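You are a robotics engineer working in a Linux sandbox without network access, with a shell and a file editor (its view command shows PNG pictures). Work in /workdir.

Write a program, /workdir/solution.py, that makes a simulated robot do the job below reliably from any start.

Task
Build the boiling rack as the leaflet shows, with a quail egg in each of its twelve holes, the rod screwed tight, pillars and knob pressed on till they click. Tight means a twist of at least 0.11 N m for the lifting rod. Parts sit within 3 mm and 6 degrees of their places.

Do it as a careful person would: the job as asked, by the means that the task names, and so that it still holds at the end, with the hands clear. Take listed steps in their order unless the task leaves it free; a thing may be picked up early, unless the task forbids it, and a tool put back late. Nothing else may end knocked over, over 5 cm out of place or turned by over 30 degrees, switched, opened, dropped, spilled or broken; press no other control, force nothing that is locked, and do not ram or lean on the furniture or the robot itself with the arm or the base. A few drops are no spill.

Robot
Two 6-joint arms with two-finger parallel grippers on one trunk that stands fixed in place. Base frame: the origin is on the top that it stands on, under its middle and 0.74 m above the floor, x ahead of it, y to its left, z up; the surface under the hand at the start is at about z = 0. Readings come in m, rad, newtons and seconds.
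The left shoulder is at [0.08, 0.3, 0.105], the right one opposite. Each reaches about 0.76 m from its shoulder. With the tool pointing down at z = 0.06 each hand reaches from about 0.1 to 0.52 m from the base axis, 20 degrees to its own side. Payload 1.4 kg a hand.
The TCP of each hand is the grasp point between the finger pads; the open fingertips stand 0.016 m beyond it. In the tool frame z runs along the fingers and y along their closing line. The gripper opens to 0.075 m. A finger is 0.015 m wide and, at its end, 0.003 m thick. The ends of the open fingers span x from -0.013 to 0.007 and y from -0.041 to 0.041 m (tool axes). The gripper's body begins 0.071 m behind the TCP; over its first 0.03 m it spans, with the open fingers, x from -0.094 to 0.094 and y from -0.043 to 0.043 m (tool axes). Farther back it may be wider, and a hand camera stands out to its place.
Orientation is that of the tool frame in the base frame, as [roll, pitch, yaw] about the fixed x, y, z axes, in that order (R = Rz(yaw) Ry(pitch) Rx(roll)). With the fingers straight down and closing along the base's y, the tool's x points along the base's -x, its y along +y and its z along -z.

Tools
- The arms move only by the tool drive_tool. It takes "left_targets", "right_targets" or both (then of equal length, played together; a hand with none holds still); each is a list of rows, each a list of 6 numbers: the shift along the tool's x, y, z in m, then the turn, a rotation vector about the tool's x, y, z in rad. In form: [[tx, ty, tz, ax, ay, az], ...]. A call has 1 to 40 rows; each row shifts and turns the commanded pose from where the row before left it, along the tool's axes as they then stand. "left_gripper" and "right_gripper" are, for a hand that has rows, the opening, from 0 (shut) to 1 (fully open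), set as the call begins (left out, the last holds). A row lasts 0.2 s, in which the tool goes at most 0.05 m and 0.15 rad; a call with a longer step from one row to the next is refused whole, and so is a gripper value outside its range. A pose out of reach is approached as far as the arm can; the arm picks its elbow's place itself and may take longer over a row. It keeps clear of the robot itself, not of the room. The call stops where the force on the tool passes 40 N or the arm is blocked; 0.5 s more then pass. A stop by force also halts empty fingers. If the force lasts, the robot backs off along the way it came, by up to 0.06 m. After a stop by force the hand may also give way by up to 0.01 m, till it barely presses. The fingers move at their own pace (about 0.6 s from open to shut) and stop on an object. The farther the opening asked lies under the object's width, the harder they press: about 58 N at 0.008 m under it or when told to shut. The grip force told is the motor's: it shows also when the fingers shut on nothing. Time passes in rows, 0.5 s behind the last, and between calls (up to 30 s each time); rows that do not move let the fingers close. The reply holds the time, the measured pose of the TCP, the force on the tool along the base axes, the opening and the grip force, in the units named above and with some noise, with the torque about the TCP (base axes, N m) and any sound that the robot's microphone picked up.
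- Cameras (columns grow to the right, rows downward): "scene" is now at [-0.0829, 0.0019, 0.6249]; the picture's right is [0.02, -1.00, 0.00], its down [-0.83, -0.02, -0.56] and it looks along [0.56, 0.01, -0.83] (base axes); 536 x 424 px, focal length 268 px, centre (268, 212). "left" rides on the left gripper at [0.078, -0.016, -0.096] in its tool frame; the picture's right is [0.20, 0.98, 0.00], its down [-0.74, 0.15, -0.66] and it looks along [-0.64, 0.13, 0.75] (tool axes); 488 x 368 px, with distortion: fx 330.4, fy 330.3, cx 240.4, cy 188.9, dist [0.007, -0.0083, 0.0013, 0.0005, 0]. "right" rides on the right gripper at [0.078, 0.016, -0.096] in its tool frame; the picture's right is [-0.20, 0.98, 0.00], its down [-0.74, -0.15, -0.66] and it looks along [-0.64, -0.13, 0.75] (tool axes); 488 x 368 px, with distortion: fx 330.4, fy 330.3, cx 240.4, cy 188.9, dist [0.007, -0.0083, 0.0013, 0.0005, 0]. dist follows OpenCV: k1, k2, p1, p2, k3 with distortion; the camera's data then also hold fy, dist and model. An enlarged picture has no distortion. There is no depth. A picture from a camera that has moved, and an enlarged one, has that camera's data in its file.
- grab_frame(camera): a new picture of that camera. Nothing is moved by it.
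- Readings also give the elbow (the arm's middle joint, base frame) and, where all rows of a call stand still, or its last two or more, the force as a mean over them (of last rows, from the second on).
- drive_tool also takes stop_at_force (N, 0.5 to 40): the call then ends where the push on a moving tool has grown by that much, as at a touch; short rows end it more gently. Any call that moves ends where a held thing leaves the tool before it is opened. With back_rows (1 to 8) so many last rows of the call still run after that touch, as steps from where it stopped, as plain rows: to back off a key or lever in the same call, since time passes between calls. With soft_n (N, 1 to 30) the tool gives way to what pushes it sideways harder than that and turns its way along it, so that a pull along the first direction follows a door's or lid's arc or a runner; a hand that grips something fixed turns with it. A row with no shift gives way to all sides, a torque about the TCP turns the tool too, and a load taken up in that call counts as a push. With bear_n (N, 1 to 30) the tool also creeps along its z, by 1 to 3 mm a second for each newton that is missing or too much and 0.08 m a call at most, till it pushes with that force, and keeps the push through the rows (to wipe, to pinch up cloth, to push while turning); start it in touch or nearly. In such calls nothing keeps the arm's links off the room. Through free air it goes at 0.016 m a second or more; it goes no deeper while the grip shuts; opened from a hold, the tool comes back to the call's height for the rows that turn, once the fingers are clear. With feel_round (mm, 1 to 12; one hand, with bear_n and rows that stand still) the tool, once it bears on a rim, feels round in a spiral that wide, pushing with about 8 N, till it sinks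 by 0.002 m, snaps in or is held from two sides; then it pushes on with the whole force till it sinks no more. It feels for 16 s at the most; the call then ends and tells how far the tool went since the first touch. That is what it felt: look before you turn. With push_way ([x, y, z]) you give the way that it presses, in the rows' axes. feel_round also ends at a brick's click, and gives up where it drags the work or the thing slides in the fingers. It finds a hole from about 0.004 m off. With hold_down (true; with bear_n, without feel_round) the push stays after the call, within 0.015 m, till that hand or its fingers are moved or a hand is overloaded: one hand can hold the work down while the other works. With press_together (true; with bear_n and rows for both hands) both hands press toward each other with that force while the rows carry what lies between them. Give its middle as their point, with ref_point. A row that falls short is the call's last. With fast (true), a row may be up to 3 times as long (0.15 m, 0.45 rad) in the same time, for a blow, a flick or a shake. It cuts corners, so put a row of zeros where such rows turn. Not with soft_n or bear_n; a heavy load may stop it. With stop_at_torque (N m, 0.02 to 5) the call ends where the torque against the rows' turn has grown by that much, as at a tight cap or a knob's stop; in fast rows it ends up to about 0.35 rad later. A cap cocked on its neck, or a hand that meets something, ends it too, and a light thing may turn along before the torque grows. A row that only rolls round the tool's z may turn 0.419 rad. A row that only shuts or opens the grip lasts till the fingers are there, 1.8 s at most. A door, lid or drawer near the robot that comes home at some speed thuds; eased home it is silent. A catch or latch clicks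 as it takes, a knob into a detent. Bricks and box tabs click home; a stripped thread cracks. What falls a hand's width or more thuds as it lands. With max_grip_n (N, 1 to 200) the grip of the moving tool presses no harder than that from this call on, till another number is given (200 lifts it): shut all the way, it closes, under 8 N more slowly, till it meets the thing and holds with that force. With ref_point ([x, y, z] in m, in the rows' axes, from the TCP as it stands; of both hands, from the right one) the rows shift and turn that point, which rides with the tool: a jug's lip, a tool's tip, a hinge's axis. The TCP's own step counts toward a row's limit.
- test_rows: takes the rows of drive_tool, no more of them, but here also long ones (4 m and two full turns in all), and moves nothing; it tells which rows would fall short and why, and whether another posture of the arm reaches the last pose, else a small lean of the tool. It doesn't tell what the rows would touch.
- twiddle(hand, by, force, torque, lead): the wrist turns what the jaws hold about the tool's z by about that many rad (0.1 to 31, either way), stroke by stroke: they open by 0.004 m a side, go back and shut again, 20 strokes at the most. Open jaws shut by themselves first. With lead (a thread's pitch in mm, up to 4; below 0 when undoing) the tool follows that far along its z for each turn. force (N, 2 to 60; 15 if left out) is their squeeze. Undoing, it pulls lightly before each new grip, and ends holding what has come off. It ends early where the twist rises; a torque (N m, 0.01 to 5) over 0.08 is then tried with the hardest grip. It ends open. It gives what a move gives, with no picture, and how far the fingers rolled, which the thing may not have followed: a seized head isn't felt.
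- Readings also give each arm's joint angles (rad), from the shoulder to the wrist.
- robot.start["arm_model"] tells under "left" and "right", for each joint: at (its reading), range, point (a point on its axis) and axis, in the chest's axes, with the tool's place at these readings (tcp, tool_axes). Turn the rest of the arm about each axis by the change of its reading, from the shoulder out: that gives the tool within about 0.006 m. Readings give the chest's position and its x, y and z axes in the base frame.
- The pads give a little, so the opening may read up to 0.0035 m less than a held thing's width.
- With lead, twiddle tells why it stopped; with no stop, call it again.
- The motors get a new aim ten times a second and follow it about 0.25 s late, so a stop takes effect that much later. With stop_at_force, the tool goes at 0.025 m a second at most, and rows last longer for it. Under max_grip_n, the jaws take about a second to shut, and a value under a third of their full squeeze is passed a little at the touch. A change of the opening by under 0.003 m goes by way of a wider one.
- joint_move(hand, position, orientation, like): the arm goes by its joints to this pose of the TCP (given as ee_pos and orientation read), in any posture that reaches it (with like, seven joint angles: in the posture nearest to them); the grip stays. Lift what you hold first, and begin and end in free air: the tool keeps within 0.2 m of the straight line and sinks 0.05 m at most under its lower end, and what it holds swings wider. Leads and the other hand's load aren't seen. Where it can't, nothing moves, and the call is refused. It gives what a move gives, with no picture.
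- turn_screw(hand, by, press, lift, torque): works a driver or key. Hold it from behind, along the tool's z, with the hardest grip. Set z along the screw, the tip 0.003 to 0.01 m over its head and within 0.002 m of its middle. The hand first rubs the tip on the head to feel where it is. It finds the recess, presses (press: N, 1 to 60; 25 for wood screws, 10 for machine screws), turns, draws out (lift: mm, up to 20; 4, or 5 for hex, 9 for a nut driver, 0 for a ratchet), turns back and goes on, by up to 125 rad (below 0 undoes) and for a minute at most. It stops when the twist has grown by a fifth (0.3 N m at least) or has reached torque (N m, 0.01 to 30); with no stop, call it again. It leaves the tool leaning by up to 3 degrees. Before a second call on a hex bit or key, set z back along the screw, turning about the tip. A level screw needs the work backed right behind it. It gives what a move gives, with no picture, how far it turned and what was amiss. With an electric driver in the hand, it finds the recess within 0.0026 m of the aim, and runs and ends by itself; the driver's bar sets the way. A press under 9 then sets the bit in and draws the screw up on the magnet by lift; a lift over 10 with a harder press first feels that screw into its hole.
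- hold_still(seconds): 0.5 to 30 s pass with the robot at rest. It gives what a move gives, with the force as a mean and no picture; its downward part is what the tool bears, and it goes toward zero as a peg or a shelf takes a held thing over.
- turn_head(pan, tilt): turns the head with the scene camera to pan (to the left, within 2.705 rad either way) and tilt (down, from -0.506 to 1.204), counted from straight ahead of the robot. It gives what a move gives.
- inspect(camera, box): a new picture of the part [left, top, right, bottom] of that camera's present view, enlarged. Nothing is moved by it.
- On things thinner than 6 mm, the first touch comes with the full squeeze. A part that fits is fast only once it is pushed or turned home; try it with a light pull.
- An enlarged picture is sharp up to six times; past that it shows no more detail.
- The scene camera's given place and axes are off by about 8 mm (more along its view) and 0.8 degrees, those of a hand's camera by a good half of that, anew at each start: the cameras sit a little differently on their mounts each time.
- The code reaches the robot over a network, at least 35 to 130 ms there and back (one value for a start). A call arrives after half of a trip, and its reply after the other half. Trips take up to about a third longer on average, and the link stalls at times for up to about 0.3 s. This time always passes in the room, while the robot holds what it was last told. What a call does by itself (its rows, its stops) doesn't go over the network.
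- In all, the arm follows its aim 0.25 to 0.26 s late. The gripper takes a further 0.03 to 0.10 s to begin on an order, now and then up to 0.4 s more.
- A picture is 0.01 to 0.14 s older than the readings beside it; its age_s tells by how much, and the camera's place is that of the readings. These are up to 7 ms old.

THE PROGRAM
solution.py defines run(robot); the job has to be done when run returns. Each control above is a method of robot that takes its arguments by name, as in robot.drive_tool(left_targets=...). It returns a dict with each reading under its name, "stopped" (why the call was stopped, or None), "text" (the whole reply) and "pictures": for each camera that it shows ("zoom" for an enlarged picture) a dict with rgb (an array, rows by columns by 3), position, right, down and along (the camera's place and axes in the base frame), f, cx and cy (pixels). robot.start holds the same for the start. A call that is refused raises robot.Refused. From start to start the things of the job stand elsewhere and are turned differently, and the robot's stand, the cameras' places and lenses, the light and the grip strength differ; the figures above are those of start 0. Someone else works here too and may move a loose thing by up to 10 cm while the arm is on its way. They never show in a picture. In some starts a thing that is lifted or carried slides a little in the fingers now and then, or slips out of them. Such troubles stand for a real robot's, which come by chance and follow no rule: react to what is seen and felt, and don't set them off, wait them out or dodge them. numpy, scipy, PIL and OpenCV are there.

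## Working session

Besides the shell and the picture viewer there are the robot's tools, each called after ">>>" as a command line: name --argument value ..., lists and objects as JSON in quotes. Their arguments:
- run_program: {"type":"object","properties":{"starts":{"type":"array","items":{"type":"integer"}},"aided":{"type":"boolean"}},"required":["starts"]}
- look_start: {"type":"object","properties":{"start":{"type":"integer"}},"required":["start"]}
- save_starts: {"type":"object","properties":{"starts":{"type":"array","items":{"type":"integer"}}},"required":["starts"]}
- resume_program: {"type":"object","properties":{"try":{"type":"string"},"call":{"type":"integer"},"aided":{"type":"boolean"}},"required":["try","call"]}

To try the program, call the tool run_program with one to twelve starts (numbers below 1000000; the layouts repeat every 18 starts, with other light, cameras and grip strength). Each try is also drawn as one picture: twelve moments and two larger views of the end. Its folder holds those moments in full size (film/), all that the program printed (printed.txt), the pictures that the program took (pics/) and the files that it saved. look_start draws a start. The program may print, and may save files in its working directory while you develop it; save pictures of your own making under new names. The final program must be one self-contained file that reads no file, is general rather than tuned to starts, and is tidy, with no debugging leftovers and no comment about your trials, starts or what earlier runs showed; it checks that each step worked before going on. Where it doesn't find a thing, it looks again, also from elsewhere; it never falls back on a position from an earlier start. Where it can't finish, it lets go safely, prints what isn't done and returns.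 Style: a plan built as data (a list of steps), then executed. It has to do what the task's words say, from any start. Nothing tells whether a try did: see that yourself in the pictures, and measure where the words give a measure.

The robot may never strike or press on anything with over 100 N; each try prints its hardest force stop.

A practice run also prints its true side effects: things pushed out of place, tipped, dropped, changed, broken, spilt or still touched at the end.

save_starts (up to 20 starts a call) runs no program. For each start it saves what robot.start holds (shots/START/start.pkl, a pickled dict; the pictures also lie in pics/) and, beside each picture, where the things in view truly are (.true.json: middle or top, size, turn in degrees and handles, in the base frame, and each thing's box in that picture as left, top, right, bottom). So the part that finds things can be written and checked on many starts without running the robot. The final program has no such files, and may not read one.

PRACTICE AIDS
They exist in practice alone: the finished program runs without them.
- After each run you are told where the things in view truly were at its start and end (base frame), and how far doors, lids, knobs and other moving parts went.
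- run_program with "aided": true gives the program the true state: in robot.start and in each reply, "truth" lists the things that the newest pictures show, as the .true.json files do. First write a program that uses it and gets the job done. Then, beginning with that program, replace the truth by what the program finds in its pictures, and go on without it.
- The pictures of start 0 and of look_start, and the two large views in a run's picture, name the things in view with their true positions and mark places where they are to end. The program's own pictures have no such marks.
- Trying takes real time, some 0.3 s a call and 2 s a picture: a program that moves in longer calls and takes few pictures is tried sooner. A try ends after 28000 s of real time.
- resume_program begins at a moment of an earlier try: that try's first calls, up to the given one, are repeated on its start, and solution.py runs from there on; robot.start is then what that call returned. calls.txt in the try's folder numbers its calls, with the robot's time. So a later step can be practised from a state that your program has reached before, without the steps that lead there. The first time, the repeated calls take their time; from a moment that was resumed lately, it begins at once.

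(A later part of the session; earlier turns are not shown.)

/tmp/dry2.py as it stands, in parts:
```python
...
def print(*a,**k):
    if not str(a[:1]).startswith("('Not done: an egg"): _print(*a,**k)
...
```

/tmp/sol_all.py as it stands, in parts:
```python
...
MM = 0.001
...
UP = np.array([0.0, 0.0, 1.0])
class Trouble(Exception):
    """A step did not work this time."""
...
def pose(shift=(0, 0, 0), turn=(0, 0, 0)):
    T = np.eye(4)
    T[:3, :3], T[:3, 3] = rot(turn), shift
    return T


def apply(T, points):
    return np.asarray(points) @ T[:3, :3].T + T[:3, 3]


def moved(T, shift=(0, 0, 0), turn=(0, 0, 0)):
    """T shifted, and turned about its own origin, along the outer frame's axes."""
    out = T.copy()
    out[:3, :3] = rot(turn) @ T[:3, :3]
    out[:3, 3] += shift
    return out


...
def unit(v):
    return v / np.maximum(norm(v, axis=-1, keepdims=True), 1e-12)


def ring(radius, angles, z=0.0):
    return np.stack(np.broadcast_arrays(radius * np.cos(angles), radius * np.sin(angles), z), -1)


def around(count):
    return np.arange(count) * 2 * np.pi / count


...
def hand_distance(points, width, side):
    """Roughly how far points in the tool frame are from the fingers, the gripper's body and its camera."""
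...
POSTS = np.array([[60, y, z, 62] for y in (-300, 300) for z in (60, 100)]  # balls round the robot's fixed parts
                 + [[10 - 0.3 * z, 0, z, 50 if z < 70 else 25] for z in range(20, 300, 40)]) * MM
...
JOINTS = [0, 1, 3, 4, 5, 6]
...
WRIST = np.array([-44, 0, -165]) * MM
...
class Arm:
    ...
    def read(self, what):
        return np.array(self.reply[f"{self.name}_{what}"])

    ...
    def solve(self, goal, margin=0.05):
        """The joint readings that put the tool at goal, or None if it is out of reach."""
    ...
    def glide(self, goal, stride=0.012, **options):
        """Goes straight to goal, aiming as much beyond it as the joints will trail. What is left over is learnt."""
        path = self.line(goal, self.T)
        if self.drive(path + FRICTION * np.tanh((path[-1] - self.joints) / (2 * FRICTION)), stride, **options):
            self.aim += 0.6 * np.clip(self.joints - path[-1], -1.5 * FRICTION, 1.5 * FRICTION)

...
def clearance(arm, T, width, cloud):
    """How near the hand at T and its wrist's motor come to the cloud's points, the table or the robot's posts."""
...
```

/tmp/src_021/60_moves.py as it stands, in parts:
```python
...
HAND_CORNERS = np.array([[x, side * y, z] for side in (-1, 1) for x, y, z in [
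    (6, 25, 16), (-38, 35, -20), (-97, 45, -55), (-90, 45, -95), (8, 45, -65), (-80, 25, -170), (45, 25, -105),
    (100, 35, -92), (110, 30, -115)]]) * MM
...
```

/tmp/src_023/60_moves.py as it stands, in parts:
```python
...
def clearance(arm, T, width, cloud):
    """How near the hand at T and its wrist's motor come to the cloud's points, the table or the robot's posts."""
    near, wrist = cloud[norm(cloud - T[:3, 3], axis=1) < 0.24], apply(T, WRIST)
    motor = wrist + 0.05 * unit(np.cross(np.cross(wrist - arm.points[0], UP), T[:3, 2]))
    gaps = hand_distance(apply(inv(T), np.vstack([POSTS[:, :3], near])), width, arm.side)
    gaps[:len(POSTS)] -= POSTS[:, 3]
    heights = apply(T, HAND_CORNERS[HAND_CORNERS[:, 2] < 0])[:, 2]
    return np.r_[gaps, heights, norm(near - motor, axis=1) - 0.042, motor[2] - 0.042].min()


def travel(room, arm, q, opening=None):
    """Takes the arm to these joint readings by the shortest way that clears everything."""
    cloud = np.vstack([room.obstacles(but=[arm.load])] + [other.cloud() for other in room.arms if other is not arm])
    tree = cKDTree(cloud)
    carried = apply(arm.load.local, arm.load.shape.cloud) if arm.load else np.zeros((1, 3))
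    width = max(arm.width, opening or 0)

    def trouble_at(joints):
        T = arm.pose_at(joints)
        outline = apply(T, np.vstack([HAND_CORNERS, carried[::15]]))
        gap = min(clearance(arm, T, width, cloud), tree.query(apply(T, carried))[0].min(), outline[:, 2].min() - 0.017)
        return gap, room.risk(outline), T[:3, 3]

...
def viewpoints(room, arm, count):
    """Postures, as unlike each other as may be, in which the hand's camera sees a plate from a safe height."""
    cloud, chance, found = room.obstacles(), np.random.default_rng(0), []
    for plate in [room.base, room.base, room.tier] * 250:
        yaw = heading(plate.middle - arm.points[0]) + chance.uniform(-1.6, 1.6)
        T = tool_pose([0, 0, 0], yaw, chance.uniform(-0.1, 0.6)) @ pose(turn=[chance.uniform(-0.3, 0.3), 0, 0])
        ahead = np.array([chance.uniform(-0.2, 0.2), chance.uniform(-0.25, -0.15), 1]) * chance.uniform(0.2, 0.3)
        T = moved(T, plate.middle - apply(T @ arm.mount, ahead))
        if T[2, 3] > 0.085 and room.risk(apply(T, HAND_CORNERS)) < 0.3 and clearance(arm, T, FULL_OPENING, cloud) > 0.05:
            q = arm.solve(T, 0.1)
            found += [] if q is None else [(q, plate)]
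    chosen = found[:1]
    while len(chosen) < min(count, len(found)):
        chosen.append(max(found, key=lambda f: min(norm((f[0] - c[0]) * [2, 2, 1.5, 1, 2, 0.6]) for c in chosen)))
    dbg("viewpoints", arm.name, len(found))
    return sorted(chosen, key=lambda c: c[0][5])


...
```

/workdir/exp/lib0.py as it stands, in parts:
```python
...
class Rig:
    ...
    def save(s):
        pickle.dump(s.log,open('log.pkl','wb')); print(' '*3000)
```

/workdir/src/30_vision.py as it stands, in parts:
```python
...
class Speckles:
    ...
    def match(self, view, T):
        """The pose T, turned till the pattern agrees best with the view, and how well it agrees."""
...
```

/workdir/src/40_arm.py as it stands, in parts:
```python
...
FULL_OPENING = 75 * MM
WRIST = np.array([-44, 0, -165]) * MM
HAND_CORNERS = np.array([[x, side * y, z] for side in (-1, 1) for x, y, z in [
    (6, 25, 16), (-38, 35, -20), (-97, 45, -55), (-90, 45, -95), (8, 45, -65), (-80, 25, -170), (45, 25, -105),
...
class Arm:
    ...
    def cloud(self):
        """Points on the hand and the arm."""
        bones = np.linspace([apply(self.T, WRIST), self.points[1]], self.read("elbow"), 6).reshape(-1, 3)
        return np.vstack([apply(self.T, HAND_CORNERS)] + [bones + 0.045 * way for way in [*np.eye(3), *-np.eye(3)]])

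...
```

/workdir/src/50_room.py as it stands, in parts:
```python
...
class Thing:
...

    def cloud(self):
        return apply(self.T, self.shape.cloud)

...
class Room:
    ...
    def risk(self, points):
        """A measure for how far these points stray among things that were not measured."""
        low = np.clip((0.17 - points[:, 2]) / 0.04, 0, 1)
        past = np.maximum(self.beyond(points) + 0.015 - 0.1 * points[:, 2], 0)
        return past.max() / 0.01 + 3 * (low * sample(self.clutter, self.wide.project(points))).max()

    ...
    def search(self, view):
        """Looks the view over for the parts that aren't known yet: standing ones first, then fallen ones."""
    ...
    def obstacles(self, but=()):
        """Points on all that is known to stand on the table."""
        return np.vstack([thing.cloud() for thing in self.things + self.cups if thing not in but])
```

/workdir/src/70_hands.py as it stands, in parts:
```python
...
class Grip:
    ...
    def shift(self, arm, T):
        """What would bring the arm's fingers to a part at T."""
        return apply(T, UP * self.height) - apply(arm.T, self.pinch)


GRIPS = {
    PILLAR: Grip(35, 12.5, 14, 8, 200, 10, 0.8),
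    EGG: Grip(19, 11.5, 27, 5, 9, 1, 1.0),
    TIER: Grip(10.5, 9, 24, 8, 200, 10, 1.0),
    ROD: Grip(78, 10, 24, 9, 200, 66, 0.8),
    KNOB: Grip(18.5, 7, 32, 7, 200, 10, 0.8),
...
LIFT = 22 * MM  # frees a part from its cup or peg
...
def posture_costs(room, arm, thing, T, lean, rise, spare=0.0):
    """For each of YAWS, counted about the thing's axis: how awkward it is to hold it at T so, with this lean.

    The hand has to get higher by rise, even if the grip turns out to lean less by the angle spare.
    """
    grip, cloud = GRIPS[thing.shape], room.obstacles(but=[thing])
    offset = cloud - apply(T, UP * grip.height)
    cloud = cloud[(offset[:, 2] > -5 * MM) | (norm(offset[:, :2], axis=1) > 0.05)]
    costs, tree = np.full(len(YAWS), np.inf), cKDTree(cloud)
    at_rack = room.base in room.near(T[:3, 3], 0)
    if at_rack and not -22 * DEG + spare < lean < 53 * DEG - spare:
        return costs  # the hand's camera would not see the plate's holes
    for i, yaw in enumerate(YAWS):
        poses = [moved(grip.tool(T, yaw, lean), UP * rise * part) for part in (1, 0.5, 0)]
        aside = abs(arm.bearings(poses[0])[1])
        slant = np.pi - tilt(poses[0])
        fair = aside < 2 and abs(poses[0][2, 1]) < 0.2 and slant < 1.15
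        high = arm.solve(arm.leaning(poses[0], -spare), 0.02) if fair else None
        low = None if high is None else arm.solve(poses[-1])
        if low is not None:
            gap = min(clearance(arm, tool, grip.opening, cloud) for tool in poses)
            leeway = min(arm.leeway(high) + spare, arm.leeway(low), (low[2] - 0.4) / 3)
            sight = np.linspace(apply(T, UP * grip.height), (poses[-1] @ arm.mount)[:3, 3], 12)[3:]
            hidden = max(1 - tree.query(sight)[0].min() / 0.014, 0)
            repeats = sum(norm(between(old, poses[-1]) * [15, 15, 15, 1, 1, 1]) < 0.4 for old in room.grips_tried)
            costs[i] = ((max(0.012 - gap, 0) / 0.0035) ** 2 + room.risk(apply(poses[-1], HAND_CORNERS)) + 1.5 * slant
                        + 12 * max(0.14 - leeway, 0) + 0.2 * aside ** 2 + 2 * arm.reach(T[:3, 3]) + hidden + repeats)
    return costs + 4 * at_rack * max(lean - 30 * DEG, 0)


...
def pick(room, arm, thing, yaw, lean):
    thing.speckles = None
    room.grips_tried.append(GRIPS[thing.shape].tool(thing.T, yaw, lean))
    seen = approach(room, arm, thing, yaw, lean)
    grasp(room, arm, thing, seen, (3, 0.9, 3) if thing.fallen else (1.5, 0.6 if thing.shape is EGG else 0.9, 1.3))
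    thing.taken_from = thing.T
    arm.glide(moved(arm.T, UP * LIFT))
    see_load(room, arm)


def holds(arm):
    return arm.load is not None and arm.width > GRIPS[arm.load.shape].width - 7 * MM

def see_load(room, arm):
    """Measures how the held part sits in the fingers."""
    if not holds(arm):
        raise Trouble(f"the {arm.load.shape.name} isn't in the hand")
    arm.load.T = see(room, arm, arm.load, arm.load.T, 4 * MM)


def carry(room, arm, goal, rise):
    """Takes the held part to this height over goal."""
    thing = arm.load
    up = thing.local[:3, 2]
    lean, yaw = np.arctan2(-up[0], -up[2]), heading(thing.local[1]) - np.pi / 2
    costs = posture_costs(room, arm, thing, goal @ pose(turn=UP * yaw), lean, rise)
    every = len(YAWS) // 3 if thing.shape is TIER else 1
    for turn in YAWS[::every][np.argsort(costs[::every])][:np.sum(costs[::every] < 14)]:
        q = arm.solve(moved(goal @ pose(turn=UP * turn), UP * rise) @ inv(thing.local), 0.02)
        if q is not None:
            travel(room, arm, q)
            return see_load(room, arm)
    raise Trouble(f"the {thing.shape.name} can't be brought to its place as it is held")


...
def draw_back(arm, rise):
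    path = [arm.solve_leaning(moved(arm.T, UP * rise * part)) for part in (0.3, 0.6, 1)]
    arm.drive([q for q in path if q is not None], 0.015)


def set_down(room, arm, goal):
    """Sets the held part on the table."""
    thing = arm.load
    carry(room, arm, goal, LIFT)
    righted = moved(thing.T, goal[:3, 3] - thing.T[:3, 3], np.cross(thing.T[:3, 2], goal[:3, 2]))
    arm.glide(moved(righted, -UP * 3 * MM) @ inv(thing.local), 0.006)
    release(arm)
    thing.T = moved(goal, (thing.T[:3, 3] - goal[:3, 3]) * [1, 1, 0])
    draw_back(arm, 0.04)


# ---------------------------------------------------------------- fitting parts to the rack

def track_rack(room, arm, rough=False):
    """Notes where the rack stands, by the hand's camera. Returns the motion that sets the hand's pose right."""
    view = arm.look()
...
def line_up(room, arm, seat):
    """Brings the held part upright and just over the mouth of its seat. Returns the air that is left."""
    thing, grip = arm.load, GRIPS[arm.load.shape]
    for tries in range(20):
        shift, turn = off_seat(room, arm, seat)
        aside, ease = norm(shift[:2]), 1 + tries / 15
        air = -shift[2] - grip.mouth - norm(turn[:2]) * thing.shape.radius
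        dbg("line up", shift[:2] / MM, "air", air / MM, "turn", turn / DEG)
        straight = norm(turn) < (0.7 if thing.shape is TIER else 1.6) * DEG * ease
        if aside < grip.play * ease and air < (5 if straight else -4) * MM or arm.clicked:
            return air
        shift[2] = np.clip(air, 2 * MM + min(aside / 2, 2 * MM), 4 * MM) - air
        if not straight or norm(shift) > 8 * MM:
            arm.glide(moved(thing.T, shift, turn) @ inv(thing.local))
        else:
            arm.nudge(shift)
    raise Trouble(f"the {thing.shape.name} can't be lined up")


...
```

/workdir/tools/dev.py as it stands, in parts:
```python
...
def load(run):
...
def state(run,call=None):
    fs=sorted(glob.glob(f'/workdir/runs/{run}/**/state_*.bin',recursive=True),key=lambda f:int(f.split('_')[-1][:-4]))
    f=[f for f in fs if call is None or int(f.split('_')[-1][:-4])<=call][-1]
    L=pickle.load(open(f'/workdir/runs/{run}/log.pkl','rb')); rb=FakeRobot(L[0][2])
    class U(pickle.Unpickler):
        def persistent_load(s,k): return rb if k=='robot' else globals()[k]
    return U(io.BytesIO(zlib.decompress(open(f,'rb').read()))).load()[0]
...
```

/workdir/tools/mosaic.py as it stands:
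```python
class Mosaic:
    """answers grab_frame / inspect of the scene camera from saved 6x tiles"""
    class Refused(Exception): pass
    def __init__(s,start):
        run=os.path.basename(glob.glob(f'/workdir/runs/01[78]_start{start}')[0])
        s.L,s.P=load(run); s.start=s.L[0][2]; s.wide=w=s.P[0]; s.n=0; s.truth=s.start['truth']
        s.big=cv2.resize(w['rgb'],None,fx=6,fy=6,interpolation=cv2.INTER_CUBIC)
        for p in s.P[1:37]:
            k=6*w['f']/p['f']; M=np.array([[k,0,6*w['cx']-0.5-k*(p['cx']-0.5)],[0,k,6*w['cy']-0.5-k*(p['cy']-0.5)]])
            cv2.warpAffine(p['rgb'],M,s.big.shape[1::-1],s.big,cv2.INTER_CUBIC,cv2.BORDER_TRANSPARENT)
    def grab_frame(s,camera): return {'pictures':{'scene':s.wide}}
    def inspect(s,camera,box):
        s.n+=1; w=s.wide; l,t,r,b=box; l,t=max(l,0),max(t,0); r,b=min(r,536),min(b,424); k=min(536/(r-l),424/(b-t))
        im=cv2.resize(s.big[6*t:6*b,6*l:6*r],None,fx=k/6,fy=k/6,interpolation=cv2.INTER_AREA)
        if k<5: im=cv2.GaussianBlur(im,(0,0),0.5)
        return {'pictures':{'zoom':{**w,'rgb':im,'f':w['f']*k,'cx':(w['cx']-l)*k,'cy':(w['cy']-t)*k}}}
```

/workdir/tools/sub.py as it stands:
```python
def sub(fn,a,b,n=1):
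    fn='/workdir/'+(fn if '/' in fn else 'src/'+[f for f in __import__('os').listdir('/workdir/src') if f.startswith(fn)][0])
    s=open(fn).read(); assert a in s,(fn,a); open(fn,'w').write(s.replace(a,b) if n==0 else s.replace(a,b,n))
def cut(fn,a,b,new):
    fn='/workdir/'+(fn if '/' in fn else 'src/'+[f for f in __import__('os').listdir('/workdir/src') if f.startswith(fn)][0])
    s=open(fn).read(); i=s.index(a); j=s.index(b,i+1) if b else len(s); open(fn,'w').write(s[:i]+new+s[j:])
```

```bash
cd /workdir; cat > /tmp/air.py <<'E'
import re,glob,numpy as np,collections
D=collections.defaultdict(list)
for f in sorted(glob.glob('/workdir/runs/02[0-4]_*/printed.txt')):
    name=None; first=False
    for l in open(f):
        m=re.match(r'\s*(\d+): plan (\D*) \[',l)
        if m: name=m[2]; first=True
        m=re.search(r'(\d+): line up.*air (\S+) turn (.*)',l)
        if m and first: D[name].append((float(m[2]),f.split('/')[3],m[1],re.sub(r'\s+',' ',m[3]))); first=False
for k,v in D.items():
    v.sort(); print(k,len(v),np.percentile([x[0] for x in v],[10,50,90]).round(1),v[:5])
E
python3 /tmp/air.py
cat > /tmp/body.py <<'E'
import pickle,glob,numpy as np,re
np.set_printoptions(suppress=True,precision=2,linewidth=200)
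exec(open('/workdir/tools/dev.py').read())
rows=[]
for d in sorted(glob.glob('/workdir/runs/0[12][0-9]_*')):
    if int(d.split('/')[3][:3])<19 or not os.path.exists(d+'/log.pkl'): continue
    L=pickle.load(open(d+'/log.pkl','rb'))
    for i,(n,k,r,*_) in enumerate(L):
        if n!='drive_tool': continue
        h='left' if 'left_targets' in k else 'right'
        ev=bool(re.search("robot's body|leant",r.get('text','') or str(r)))
        T=pose(r[h+'_ee_pos'],Rotation.from_euler('xyz',r[h+'_orientation']).as_rotvec())
        w=apply(T,WRIST); sh=np.array([0.06,0.3 if h=='left' else -0.3,0])
        rows.append((ev,norm((w-sh)[:2]),w[2],*np.array(r[h+'_joint angles'])[JOINTS]))
        if ev: print(d[-13:],i,h,T[:3,3],np.array(rows[-1][1:]))
np.save('/tmp/body.npy',np.array(rows))
E
python3 /tmp/body.py
```

```text
pillar 143 [ 8.8 14.2 18.5] [(2.497, '021_start46', '116', '[ 0.83 -0.28 0. ]'), (3.987, '021_start44', '118', '[-1.39 -0.3 0. ]'), (4.222, '023_start87', '121', '[-1.08 0.08 0. ]'), (4.657, '021_start47', '147', '[ 0.35 -1.54 0. ]'), (4.944, '024_start83', '299', '[-0.95 -0.26 0. ]')]
egg 495 [21.3 25.  27.9] [(14.054, '022_start73', '758', '[ 0.06 -1.23 0. ]'), (14.068, '023_start62', '629', '[-1.88 -0.3 0. ]'), (14.538, '022_start68', '778', '[ 0.72 -1.06 0. ]'), (15.011, '023_start74', '225', '[ 0.81 -0.12 0. ]'), (15.282, '023_start83', '668', '[-0.1 -0.78 0. ]')]
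upper tier 43 [-0.9  5.8  9.5] [(-9.045, '021_start53', '469', '[-1.98 -1. -0.08]'), (-1.731, '021_start47', '358', '[ 0.8 -0.58 1.41]'), (-1.567, '021_start39', '483', '[0.8 0.9 0.73]'), (-1.051, '023_start91', '391', '[-1.82 -1.04 -0.32]'), (-1.011, '022_start80', '415', '[-1.31 0.86 -8.16]')]
rod 39 [ 2.6  7.  12.3] [(-0.105, '023_start72', '450', '[ 1.79 -0.48 0. ]'), (0.611, '021_start55', '639', '[ 1.19 -1.17 0. ]'), (0.816, '022_start70', '510', '[ 1.13 -0.09 0. ]'), (2.37, '023_start91', '443', '[ 0.94 -0.79 0. ]'), (2.666, '022_start67', '396', '[ 0.86 -0.82 0. ]')]
knob 35 [ 9.7 14.1 15.9] [(7.895, '022_start86', '915', '[-0.15 -0.66 0. ]'), (8.138, '024_start104', '1168', '[-0.57 -1.25 0. ]'), (9.176, '022_start70', '846', '[0.94 0.11 0. ]'), (9.599, '023_start89', '869', '[ 0.92 -0.41 0. ]'), (9.961, '021_start39', '948', '[ 0.08 -0.6 0. ]')]
s/019_start36 338 left [0.168 0.287 0.066] [ 0.148  0.221  0.588 -0.433  2.438  1.253  1.688 -0.752]
s/019_start36 687 left [0.172 0.241 0.069] [ 0.115  0.238  0.332 -0.686  2.484  1.204  1.211 -1.251]
s/021_start55 249 left [0.154 0.013 0.05 ] [0.344 0.123 0.785 0.595 1.784 1.274 0.831 0.846]
s/021_start55 250 left [0.154 0.013 0.05 ] [0.344 0.123 0.785 0.595 1.784 1.274 0.831 0.846]
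s/021_start55 251 left [0.154 0.014 0.086] [0.344 0.157 0.785 0.536 1.728 1.407 0.833 0.845]
/024_start103 573 right [ 0.113 -0.117  0.075] [ 0.129  0.185  2.047 -0.555  2.646  0.976  2.176 -1.602]
/024_start103 636 right [ 0.133 -0.112  0.052] [ 0.155  0.167  1.88  -0.393  2.641  0.803  2.147 -1.384]
/024_start103 697 right [ 0.141 -0.119  0.054] [ 0.154  0.172  1.827 -0.4    2.625  0.836  2.129 -1.351]
/024_start103 801 right [ 0.126 -0.133  0.052] [ 0.178  0.164  1.937 -0.161  2.508  1.018  2.129 -1.103]
/024_start103 862 right [ 0.131 -0.137  0.036] [ 0.179  0.149  1.904 -0.115  2.539  0.941  2.124 -1.049]
/024_start107 1724 right [ 0.103 -0.103  0.069] [ 0.153  0.179  2.066 -0.382  2.583  0.956  2.182 -1.607]
s/024_start90 688 left [0.088 0.127 0.077] [ 0.137  0.179  2.292 -0.417  2.602  1.105  2.224 -1.351]
s/024_start90 1095 left [0.169 0.288 0.069] [ 0.146  0.224  0.595 -0.445  2.433  1.264  1.702 -0.74 ]
s/024_start90 1097 left [0.167 0.289 0.058] [ 0.146  0.213  0.593 -0.431  2.473  1.22   1.7   -0.744]
s/024_start97 915 right [ 0.267 -0.369  0.093] [ 0.228  0.224 -0.819 -0.12   2.204  1.108  1.108  0.857]
s/024_start97 918 right [ 0.266 -0.367  0.124] [ 0.228  0.255 -0.817 -0.141  2.098  1.251  1.108  0.859]
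s/024_start99 253 right [ 0.175 -0.194  0.073] [ 0.217  0.143  1.545  0.204  2.309  1.335  2.161 -0.583]
s/024_start99 255 right [ 0.175 -0.196  0.059] [ 0.217  0.127  1.545  0.262  2.328  1.281  2.159 -0.572]
s/024_start99 256 right [ 0.175 -0.196  0.059] [ 0.217  0.126  1.546  0.26   2.332  1.279  2.159 -0.574]
```

```bash
cd /workdir; for s in 88 77 90 104 102; do echo == $s; grep -B4 "TIGHT" runs/024_start$s/printed.txt | sed 's/  */ /g' | cut -c1-130 | grep fine; done; python3 - <<'E'
import numpy as np
np.set_printoptions(suppress=True,precision=2,linewidth=200)
R=np.load('/tmp/body.npy'); ok=R[R[:,0]==0]
for a in (2.2,2.3,2.35,2.4,2.45,2.5,2.55,2.6): print(a,(ok[:,5]>a).sum(),len(ok))
for a in (0.22,0.2,0.18,0.16,0.15,0.14,0.12): print(a,((ok[:,1]<a)&(ok[:,2]<0.25)).sum())
E
```

```text
== 88
 678: fine 135.0 left 221.013 twist 0.194 growth 0.139 rack -0.082 lag 8.414
 680: fine 142.5 left 221.013 twist 0.534 growth 0.48 rack -2.454 lag 7.873
== 77
 1178: fine 142.5 left -112.348 twist 0.36 growth 0.299 rack -0.026 lag 7.002
 1180: fine 150.0 left -112.348 twist 0.45 growth 0.388 rack -2.353 lag 6.937
== 90
 973: fine 135.0 left 161.82 twist 0.19 growth 0.128 rack -0.393 lag 8.225
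 975: fine 142.5 left 161.82 twist 0.375 growth 0.312 rack -5.135 lag 8.15
== 104
 958: fine 22.5 left -282.066 twist 0.127 growth 0.013 rack -2.106 lag 17.73
 960: fine 30.0 left -282.066 twist 0.23 growth 0.116 rack -3.38 lag 22.759
== 102
 715: fine 135.0 left 50.989 twist 0.243 growth 0.162 rack -0.091 lag 8.297
 717: fine 142.5 left 50.989 twist 0.398 growth 0.317 rack -3.813 lag 8.082
2.2 2314 21275
2.3 1371 21275
2.35 1058 21275
2.4 747 21275
2.45 534 21275
2.5 309 21275
2.55 164 21275
2.6 111 21275
0.22 1174
0.2 853
0.18 501
0.16 183
0.15 80
0.14 34
0.12 12
```

```bash
cd /workdir; grep "fine\|stroke\|rod left\|TIGHT" runs/024_start104/printed.txt | sed 's/  */ /g' | cut -c1-130 | tail -62; for f in runs/02[2-4]*/printed.txt; do grep -B3 TIGHT $f | grep fine | tail -1 | awk -v f=$f '{print substr(f,6,12), $5,$7,$9,$11,$13}'; done | column -c 200
```

```text
 789: fine 7.5 left 714.318 twist -0.032 growth -0.164 rack -0.095 lag 8.818
 800: fine 7.5 left 565.597 twist -0.064 growth -0.189 rack -0.021 lag 8.697
 811: fine 7.5 left -83.82 twist -0.159 growth -0.276 rack -0.05 lag 9.138
 813: fine 15.0 left -83.82 twist -0.142 growth -0.259 rack 0.043 lag 8.309
 815: fine 22.5 left -83.82 twist -0.159 growth -0.276 rack -0.039 lag 8.421
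 817: fine 30.0 left -83.82 twist -0.07 growth -0.186 rack -0.11 lag 8.147
 819: fine 37.5 left -83.82 twist -0.015 growth -0.132 rack 0.054 lag 7.995
 821: fine 45.0 left -83.82 twist -0.027 growth -0.144 rack 0.031 lag 7.59
 823: fine 52.5 left -83.82 twist -0.016 growth -0.132 rack -0.039 lag 7.849
 825: fine 60.0 left -83.82 twist 0.009 growth -0.108 rack -0.016 lag 7.871
 827: fine 67.5 left -83.82 twist 0.007 growth -0.109 rack -0.074 lag 7.754
 829: fine 75.0 left -83.82 twist -0.009 growth -0.125 rack 0.049 lag 7.014
 831: fine 82.5 left -83.82 twist -0.01 growth -0.126 rack 0.039 lag 7.815
 833: fine 90.0 left -83.82 twist 0.007 growth -0.11 rack -0.066 lag 7.871
 835: fine 97.5 left -83.82 twist -0.017 growth -0.133 rack 0.051 lag 7.737
 837: fine 105.0 left -83.82 twist 0.043 growth -0.074 rack 0.008 lag 8.208
 839: fine 112.5 left -83.82 twist -0.014 growth -0.13 rack -0.063 lag 7.656
 841: fine 120.0 left -83.82 twist -0.022 growth -0.139 rack 0.039 lag 8.085
 843: fine 127.5 left -83.82 twist -0.098 growth -0.214 rack -0.044 lag 7.607
 845: fine 135.0 left -83.82 twist -0.04 growth -0.157 rack -0.351 lag 8.13
 855: fine 7.5 left 418.786 twist -0.159 growth -0.275 rack -0.012 lag 9.441
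 866: fine 7.5 left 112.669 twist -0.127 growth -0.242 rack 0.075 lag 8.758
 868: fine 15.0 left 112.669 twist -0.061 growth -0.175 rack -0.069 lag 8.251
 870: fine 22.5 left 112.669 twist 0.05 growth -0.065 rack -0.069 lag 8.422
 872: fine 30.0 left 112.669 twist 0.075 growth -0.04 rack 0.107 lag 8.234
 874: fine 37.5 left 112.669 twist 0.054 growth -0.061 rack 0.025 lag 8.655
 876: fine 45.0 left 112.669 twist -0.006 growth -0.12 rack -0.184 lag 8.85
 878: fine 52.5 left 112.669 twist -0.024 growth -0.138 rack 0.174 lag 8.944
 880: fine 60.0 left 112.669 twist 0.063 growth -0.051 rack 0.053 lag 8.112
 882: fine 67.5 left 112.669 twist 0.053 growth -0.061 rack -0.166 lag 8.251
 884: fine 75.0 left 112.669 twist 0.022 growth -0.092 rack -0.05 lag 8.273
 886: fine 82.5 left 112.669 twist 0.038 growth -0.076 rack 0.017 lag 8.087
 888: fine 90.0 left 112.669 twist 0.067 growth -0.047 rack -0.125 lag 8.096
 890: fine 97.5 left 112.669 twist 0.073 growth -0.042 rack 0.15 lag 8.68
 892: fine 105.0 left 112.669 twist 0.081 growth -0.034 rack -0.205 lag 7.965
 894: fine 112.5 left 112.669 twist 0.048 growth -0.066 rack 0.194 lag 8.152
 896: fine 120.0 left 112.669 twist -0.046 growth -0.161 rack 0.05 lag 7.829
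 898: fine 127.5 left 112.669 twist 0.079 growth -0.035 rack -0.193 lag 8.233
 900: fine 135.0 left 112.669 twist 0.116 growth 0.002 rack 0.065 lag 8.664
 910: fine 7.5 left -420.965 twist -0.107 growth -0.221 rack 0.011 lag 9.103
 912: fine 15.0 left -420.965 twist -0.1 growth -0.214 rack 0.137 lag 8.667
 914: fine 22.5 left -420.965 twist -0.007 growth -0.121 rack -0.138 lag 8.421
 916: fine 30.0 left -420.965 twist -0.043 growth -0.158 rack -0.092 lag 8.569
 918: fine 37.5 left -420.965 twist 0.038 growth -0.076 rack 0.012 lag 8.716
 920: fine 45.0 left -420.965 twist -0.011 growth -0.125 rack 0.112 lag 8.326
 922: fine 52.5 left -420.965 twist -0.03 growth -0.144 rack 0.021 lag 8.065
 924: fine 60.0 left -420.965 twist -0.052 growth -0.167 rack -0.07 lag 8.604
 926: fine 67.5 left -420.965 twist 0.014 growth -0.101 rack -0.075 lag 8.141
 928: fine 75.0 left -420.965 twist 0.002 growth -0.112 rack -0.032 lag 8.161
 930: fine 82.5 left -420.965 twist -0.013 growth -0.127 rack 0.103 lag 7.957
 932: fine 90.0 left -420.965 twist 0.035 growth -0.08 rack -0.07 lag 7.71
 934: fine 97.5 left -420.965 twist 0.041 growth -0.074 rack 0.077 lag 8.198
 936: fine 105.0 left -420.965 twist 0.002 growth -0.112 rack -0.101 lag 7.975
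 938: fine 112.5 left -420.965 twist 0.049 growth -0.065 rack 0.039 lag 8.025
 940: fine 120.0 left -420.965 twist 0.003 growth -0.111 rack -0.425 lag 8.542
 942: fine 127.5 left -420.965 twist 0.157 growth 0.043 rack -0.319 lag 8.474
 944: fine 135.0 left -420.965 twist 0.137 growth 0.022 rack -2.256 lag 8.484
 954: fine 7.5 left -282.066 twist 0.066 growth -0.048 rack -4.233 lag 8.273
 956: fine 15.0 left -282.066 twist 0.091 growth -0.023 rack -2.449 lag 12.974
 958: fine 22.5 left -282.066 twist 0.127 growth 0.013 rack -2.106 lag 17.73
 960: fine 30.0 left -282.066 twist 0.23 growth 0.116 rack -3.38 lag 22.759
 964: TIGHT [ 0.92 -0.64 0. ]bash: column: command not found
```

```bash
cd /workdir; ls runs/024_start99 runs/024_start99/film
```

```text
runs/024_start99:
calls.txt
film
film.png
log.pkl
pics
printed.txt
solution.py
state_101.bin
state_197.bin
state_233.bin
state_280.bin
state_305.bin
state_330.bin
state_356.bin
state_388.bin
state_414.bin
state_441.bin
state_520.bin
state_601.bin
state_753.bin
state_775.bin
state_797.bin
state_821.bin
state_845.bin
state_872.bin
state_909.bin
state_969.bin

runs/024_start99/film:
00_0s.png
01_33s.png
02_85s.png
03_124s.png
04_194s.png
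05_288s.png
06_456s.png
07_617s.png
08_743s.png
09_876s.png
10_1080s.png
11_1234s.png
```

```bash
cd /workdir; cat > /tmp/b2.py <<'E'
exec(open('/workdir/tools/dev.py').read())
for run,calls in (('021_start55',(249,250,251)),('024_start99',(253,255,256)),('024_start97',(915,918))):
    L=pickle.load(open(f'/workdir/runs/{run}/log.pkl','rb')); room=state(run,calls[0])
    for i in calls:
        n,k,r=L[i][:3]; arm=room.arms['right_targets' in k]; arm.reply=r; T=arm.T
        wrist=apply(T,WRIST); motor = wrist + 0.05 * unit(np.cross(np.cross(wrist - arm.points[0], UP), T[:3, 2]))
        print(run,i,T[:3,3],'wrist',wrist,'motor',motor,'elbow',arm.read('elbow'),'clear',clearance(arm,T,0.03,room.obstacles())*1000, re.findall(r'the \w+ forearm leant[^|\n]*',r.get('text','')))
E
python3 /tmp/b2.py
```

```text
Traceback (most recent call last):
  File "/tmp/b2.py", line 7, in <module>
    print(run,i,T[:3,3],'wrist',wrist,'motor',motor,'elbow',arm.read('elbow'),'clear',clearance(arm,T,0.03,room.obstacles())*1000, re.findall(r'the \w+ forearm leant[^|\n]*',r.get('text','')))
                                                                                                           ~~~~~~~~~~~~~~^^
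  File "/tmp/sol_all.py", line 1157, in obstacles
    return np.vstack([thing.cloud() for thing in self.things + self.cups if thing not in but])
                                                               ^^^^^^^^^
AttributeError: 'Room' object has no attribute 'cups'
```

View /workdir/runs/024_start99/film/05_288s.png

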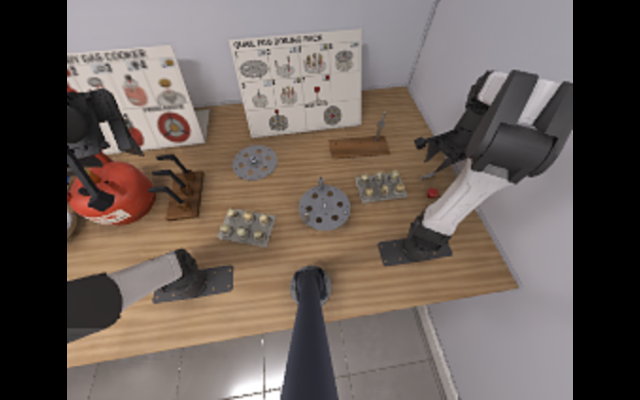

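```bash
cd /workdir; sed -i "s/,'clear',clearance(arm,T,0.03,room.obstacles())\*1000, re.findall.*$/,'posts',(norm(POSTS[:,:3]-motor,axis=1)-POSTS[:,3]).min())/" /tmp/b2.py; python3 /tmp/b2.py
```

```text
021_start55 249 [0.164 0.001 0.045] wrist [0.31  0.04  0.125] motor [0.341 0.008 0.102] elbow [0.177 0.183 0.324] posts 0.2969679297301323
021_start55 250 [0.164 0.001 0.045] wrist [0.31  0.04  0.125] motor [0.341 0.008 0.102] elbow [0.177 0.183 0.324] posts 0.2969679297301323
021_start55 251 [0.163 0.003 0.081] wrist [0.31  0.04  0.159] motor [0.34  0.008 0.135] elbow [0.167 0.188 0.333] posts 0.3057320651365446
024_start99 253 [ 0.171 -0.191  0.068] wrist [ 0.064 -0.083  0.145] motor [ 0.064 -0.044  0.115] elbow [ 0.061 -0.226  0.366] posts 0.05036234157446856
024_start99 255 [ 0.171 -0.193  0.053] wrist [ 0.064 -0.083  0.128] motor [ 0.064 -0.044  0.097] elbow [ 0.06  -0.211  0.357] posts 0.04203111050680318
024_start99 256 [ 0.17  -0.193  0.053] wrist [ 0.063 -0.083  0.128] motor [ 0.064 -0.045  0.097] elbow [ 0.06  -0.211  0.357] posts 0.042133120530696275
024_start97 915 [ 0.246 -0.372  0.091] wrist [ 0.198 -0.464  0.226] motor [ 0.23  -0.503  0.223] elbow [ 0.05  -0.289  0.368] posts 0.23008863099890386
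024_start97 918 [ 0.245 -0.37   0.122] wrist [ 0.199 -0.464  0.257] motor [ 0.231 -0.502  0.253] elbow [ 0.046 -0.287  0.365] posts 0.24385014639411595
```

```bash
cd /workdir; cp -r src /tmp/src_024; cat > /tmp/ed.py <<'E'
exec(open('/workdir/tools/sub.py').read())
sub('40','''    def cloud(self):
        """Points on the hand and the arm."""''','''    def motor(self, T):
        """The middle of the wrist's motor for the tool pose T."""
        wrist = apply(T, WRIST)
        return wrist + 0.05 * unit(np.cross(np.cross(wrist - self.points[0], UP), T[:3, 2]))

    def hull(self, T):
        """The outermost points of the hand and its wrist for the tool pose T."""
        return np.vstack([apply(T, HAND_CORNERS), self.motor(T) + ring(MOTOR_RADIUS, around(8))])

    def cloud(self):
        """Points on the hand and the arm."""''')
sub('40','''return np.vstack([apply(self.T, HAND_CORNERS)] + [bones''','''return np.vstack([self.hull(self.T)] + [bones''')
sub('40','''WRIST = np.array([-44, 0, -165]) * MM
''','''WRIST, MOTOR_RADIUS = np.array([-44, 0, -165]) * MM, 42 * MM
''')
cut('60','''    near, wrist = cloud[''','''def travel(''','''    near, motor = cloud[norm(cloud - T[:3, 3], axis=1) < 0.24], arm.motor(T)
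    points = np.vstack([POSTS[:, :3], near])
    gaps = np.minimum(hand_distance(apply(inv(T), points), width, arm.side), norm(points - motor, axis=1) - MOTOR_RADIUS)
    gaps[:len(POSTS)] -= POSTS[:, 3]
    heights = apply(T, HAND_CORNERS[HAND_CORNERS[:, 2] < 0])[:, 2]
    return np.r_[gaps, heights, motor[2] - MOTOR_RADIUS].min()


''')
sub('60','''outline = apply(T, np.vstack([HAND_CORNERS, carried[::15]]))''','''outline = np.vstack([arm.hull(T), apply(T, carried[::15])])''')
sub('60','''room.risk(apply(T, HAND_CORNERS)) < 0.3''','''room.risk(arm.hull(T)) < 0.3''')
sub('70','''room.risk(apply(poses[-1], HAND_CORNERS))''','''room.risk(arm.hull(poses[-1]))''')
sub('70','''    arm.glide(moved(arm.T, UP * LIFT))
    see_load(room, arm)
''','''    arm.glide(moved(arm.T, UP * LIFT))
    see_load(room, arm)
    if GRIPS[thing.shape].shift(arm, thing.T) @ arm.T[:3, 2] > 8 * MM:
        lower(arm, thing.taken_from)
        raise Trouble(f"the {thing.shape.name} has slid to the fingertips")
''')
sub('70','''        q = arm.solve(moved(goal @ pose(turn=UP * turn), UP * rise) @ inv(thing.local), 0.02)
        if q is not None:
            travel(room, arm, q)
            return see_load(room, arm)
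''','''        for headroom in (10 * MM, 5 * MM, 0):
            q = arm.solve(moved(goal @ pose(turn=UP * turn), UP * (rise + headroom)) @ inv(thing.local), 0.02)
            if q is not None:
                travel(room, arm, q)
                return see_load(room, arm)
''')
sub('70','''"""Takes the held part to this height over goal."""''','''"""Takes the held part to this height over goal, or a little higher, for the arm sags."""''')
cut('70','''def set_down(''','''    righted = ''','''def lower(arm, goal):
    """Lowers the held part to the pose goal right under it, and lets go."""
    thing = arm.load
''')
sub('70','''    draw_back(arm, 0.04)
''','''    draw_back(arm, 0.04)


def set_down(room, arm, goal):
    carry(room, arm, goal, LIFT)
    lower(arm, goal)
''')
sub('70','''arm.glide(moved(thing.T, shift, turn) @ inv(thing.local))''','''arm.glide(moved(thing.T, shift, turn) @ inv(thing.local), 0.005)''')
E
python3 /tmp/ed.py; cat tools/sub.py; sed -n 1,16p src/60_moves.py; grep -n -A16 "^def lower" src/70_hands.py; cat tools/dry.py; cat tools/survey.py; ls /tmp/room*.pkl | head -30
```

```text
def sub(fn,a,b,n=1):
    fn='/workdir/'+(fn if '/' in fn else 'src/'+[f for f in __import__('os').listdir('/workdir/src') if f.startswith(fn)][0])
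    s=open(fn).read(); assert a in s,(fn,a); open(fn,'w').write(s.replace(a,b) if n==0 else s.replace(a,b,n))
def cut(fn,a,b,new):
    fn='/workdir/'+(fn if '/' in fn else 'src/'+[f for f in __import__('os').listdir('/workdir/src') if f.startswith(fn)][0])
    s=open(fn).read(); i=s.index(a); j=s.index(b,i+1) if b else len(s); open(fn,'w').write(s[:i]+new+s[j:])
# ---------------------------------------------------------------- getting about

def clearance(arm, T, width, cloud):
    """How near the hand at T and its wrist's motor come to the cloud's points, the table or the robot's posts."""
    near, motor = cloud[norm(cloud - T[:3, 3], axis=1) < 0.24], arm.motor(T)
    points = np.vstack([POSTS[:, :3], near])
    gaps = np.minimum(hand_distance(apply(inv(T), points), width, arm.side), norm(points - motor, axis=1) - MOTOR_RADIUS)
    gaps[:len(POSTS)] -= POSTS[:, 3]
    heights = apply(T, HAND_CORNERS[HAND_CORNERS[:, 2] < 0])[:, 2]
    return np.r_[gaps, heights, motor[2] - MOTOR_RADIUS].min()


def travel(room, arm, q, opening=None):
    """Takes the arm to these joint readings by the shortest way that clears everything."""
    cloud = np.vstack([room.obstacles(but=[arm.load])] + [other.cloud() for other in room.arms if other is not arm])
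    tree = cKDTree(cloud)
237:def lower(arm, goal):
238-    """Lowers the held part to the pose goal right under it, and lets go."""
239-    thing = arm.load
240-    righted = moved(thing.T, goal[:3, 3] - thing.T[:3, 3], np.cross(thing.T[:3, 2], goal[:3, 2]))
241-    arm.glide(moved(righted, -UP * 3 * MM) @ inv(thing.local), 0.006)
242-    release(arm)
243-    thing.T = moved(goal, (thing.T[:3, 3] - goal[:3, 3]) * [1, 1, 0])
244-    draw_back(arm, 0.04)
245-
246-
247-def set_down(room, arm, goal):
248-    carry(room, arm, goal, LIFT)
249-    lower(arm, goal)
250-
251-
252-# ---------------------------------------------------------------- fitting parts to the rack
253-
# crude offline run of the plan: perfect arms and perfect sight, on rooms found by tools/survey.py
exec(open('/workdir/tools/dev.py').read()); exec(open('/workdir/tools/mosaic.py').read())
import time,traceback
np.set_printoptions(precision=2)
QUIET=('line up','pick error','gripped','set in','press','PRESSED','LEFT','EGG LEFT','TIER','rod left','MOUNTED','saved','STROKE left','fine','TIGHT')
VERB=os.environ.get('V')
def dbg(*a):
    if a[0] in QUIET or (a[0]=='plan' and not VERB): return
    print("  ",*[round(float(x),2) if isinstance(x,(float,np.floating)) else x for x in a])
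def dbg_truth(*a): pass
_print=print
def print(*a,**k):
    if not str(a[:1]).startswith("('Not done: an egg"): _print(*a,**k)
def load_room(s):
    rb=Mosaic(s)
    class U(pickle.Unpickler):
        def persistent_load(self,k): return rb if k=='robot' else globals()[k]
    room=U(open(f'/tmp/room{s}.pkl','rb')).load(); room.explained=False; room.map_clutter(); return room
def drive(self,path,stride=0.045,opening=None,**o):
    r=self.reply=dict(self.reply)
    for q in path:
        if self.leeway(q)<0: print('   LIMIT',self.name,q)
    if len(path): self.aim=np.array(path[-1],float)
    q=np.zeros(7); q[JOINTS]=self.aim; r[self.name+'_joint angles']=q
    if opening is not None:
        self.opening=opening
        if opening==0: opening=GRIPS[min([t for t in ROOM.things if t.shape in GRIPS],key=lambda t:norm(apply(t.T,UP*GRIPS[t.shape].height)-apply(self.T,GRIPS[t.shape].pinch))).shape].width-2*MM
        r[self.name+'_width']=opening
    self.clicked=bool(self.load and self.load.shape in (PILLAR,KNOB) and any(norm(apply(ROOM.base.T,p)-self.load.T[:3,3])<4*MM for p in [*PEG_PLACES,KNOB_SEAT])); return True
Arm.drive=drive
def see(room,arm,thing,T,span,tip=0): return T
def track_rack(room,arm,rough=False): return np.eye(4)
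Room.see_plate=lambda self,p:p.T
_stroke=stroke; N=[0]
def stroke(room,arm,span,tw):
    start=arm.T; swing(arm,moved(start,-UP*(arm.slop+4*MM)),arm.load.middle,np.linspace(0,span,9)); swing(arm,moved(start,-UP*MM),arm.load.middle,[span]); N[0]+=1; return N[0]%4==0
_pick=pick
def pick(room,arm,thing,yaw,lean): _pick(room,arm,thing,yaw,lean)
_choose=choose
def choose(room,shape,seat):
    w=_choose(room,shape,seat); print(f'{shape.name[0]}{w.arm.name[0].upper()}{w.lean/DEG:.0f}:{w.cost:.1f}{"*" if norm(w.goal-room.base.T@seat)>1e-6 else ""}',end=' '); return w
if __name__=='__main__':
  for s in map(int,sys.argv[1:]):
    ROOM=room=load_room(s); t0=time.time(); print('START',s)
    for a in room.arms: a.calibrated=True; a.drive([PARKED])
    for words,action,args in PLAN[1:]:
        try: action(room,*args)
        except Trouble as e: print('\nTROUBLE',words,e); break
        except Exception: traceback.print_exc(); break
    print('\ncpu',round(time.time()-t0))
exec(open('/workdir/tools/dev.py').read()); exec(open('/workdir/tools/mosaic.py').read())
import time
np.set_printoptions(precision=0)
for s in map(int,sys.argv[1:]):
    rb=Mosaic(s); room=Room(rb); t0=time.time()
    for a in room.arms: a.reply=rb.L[2][2]; a.aim=a.joints
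    print('START',s)
    room.level(); room.map_table(); room.search(room.wide); room.map_clutter()
    print('RESULT',s,'missing',[x.name for x in room.missing()],'pics',rb.n,'cpu',round(time.time()-t0))
    for k in ("smooth", "blueness", "greyness", "edge_maps", "wood"): room.wide.__dict__.pop(k, None)
    class P(pickle.Pickler):
        def persistent_id(self,o):
            if o is rb: return 'robot'
            if isinstance(o,(Turned,Plate)): return next(k for k,v in globals().items() if v is o and k.isupper())
            if isinstance(o,type) and globals().get(o.__name__) is o and o.__module__=='__main__': return o.__name__
    P(open(f'/tmp/room{s}.pkl','wb')).dump(room)
/tmp/room18.pkl
/tmp/room19.pkl
/tmp/room20.pkl
/tmp/room21.pkl
/tmp/room22.pkl
/tmp/room23.pkl
/tmp/room24.pkl
/tmp/room25.pkl
/tmp/room26.pkl
/tmp/room27.pkl
/tmp/room28.pkl
/tmp/room29.pkl
/tmp/room30.pkl
/tmp/room31.pkl
/tmp/room32.pkl
/tmp/room33.pkl
/tmp/room34.pkl
/tmp/room35.pkl
```

```bash
cd /workdir; export OMP_NUM_THREADS=1 OPENBLAS_NUM_THREADS=1
(python3 tools/survey.py 18 19 20 21 22 23 24 25 26 > /tmp/sv1.txt 2>&1; python3 tools/dry.py 18 19 20 21 22 23 24 25 26 > /tmp/dry1.txt 2>&1) & (python3 tools/survey.py 27 28 29 30 31 32 33 34 35 > /tmp/sv2.txt 2>&1;  python3 tools/dry.py 27 28 29 30 31 32 33 34 35 > /tmp/dry2.txt 2>&1); wait; grep -h RESULT /tmp/sv?.txt; cat /tmp/dry?.txt | cut -c1-260
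```

```text
Still running in the background as job /tmp/bash_jobs.1000/3148250745e1 (pid 11245).
```

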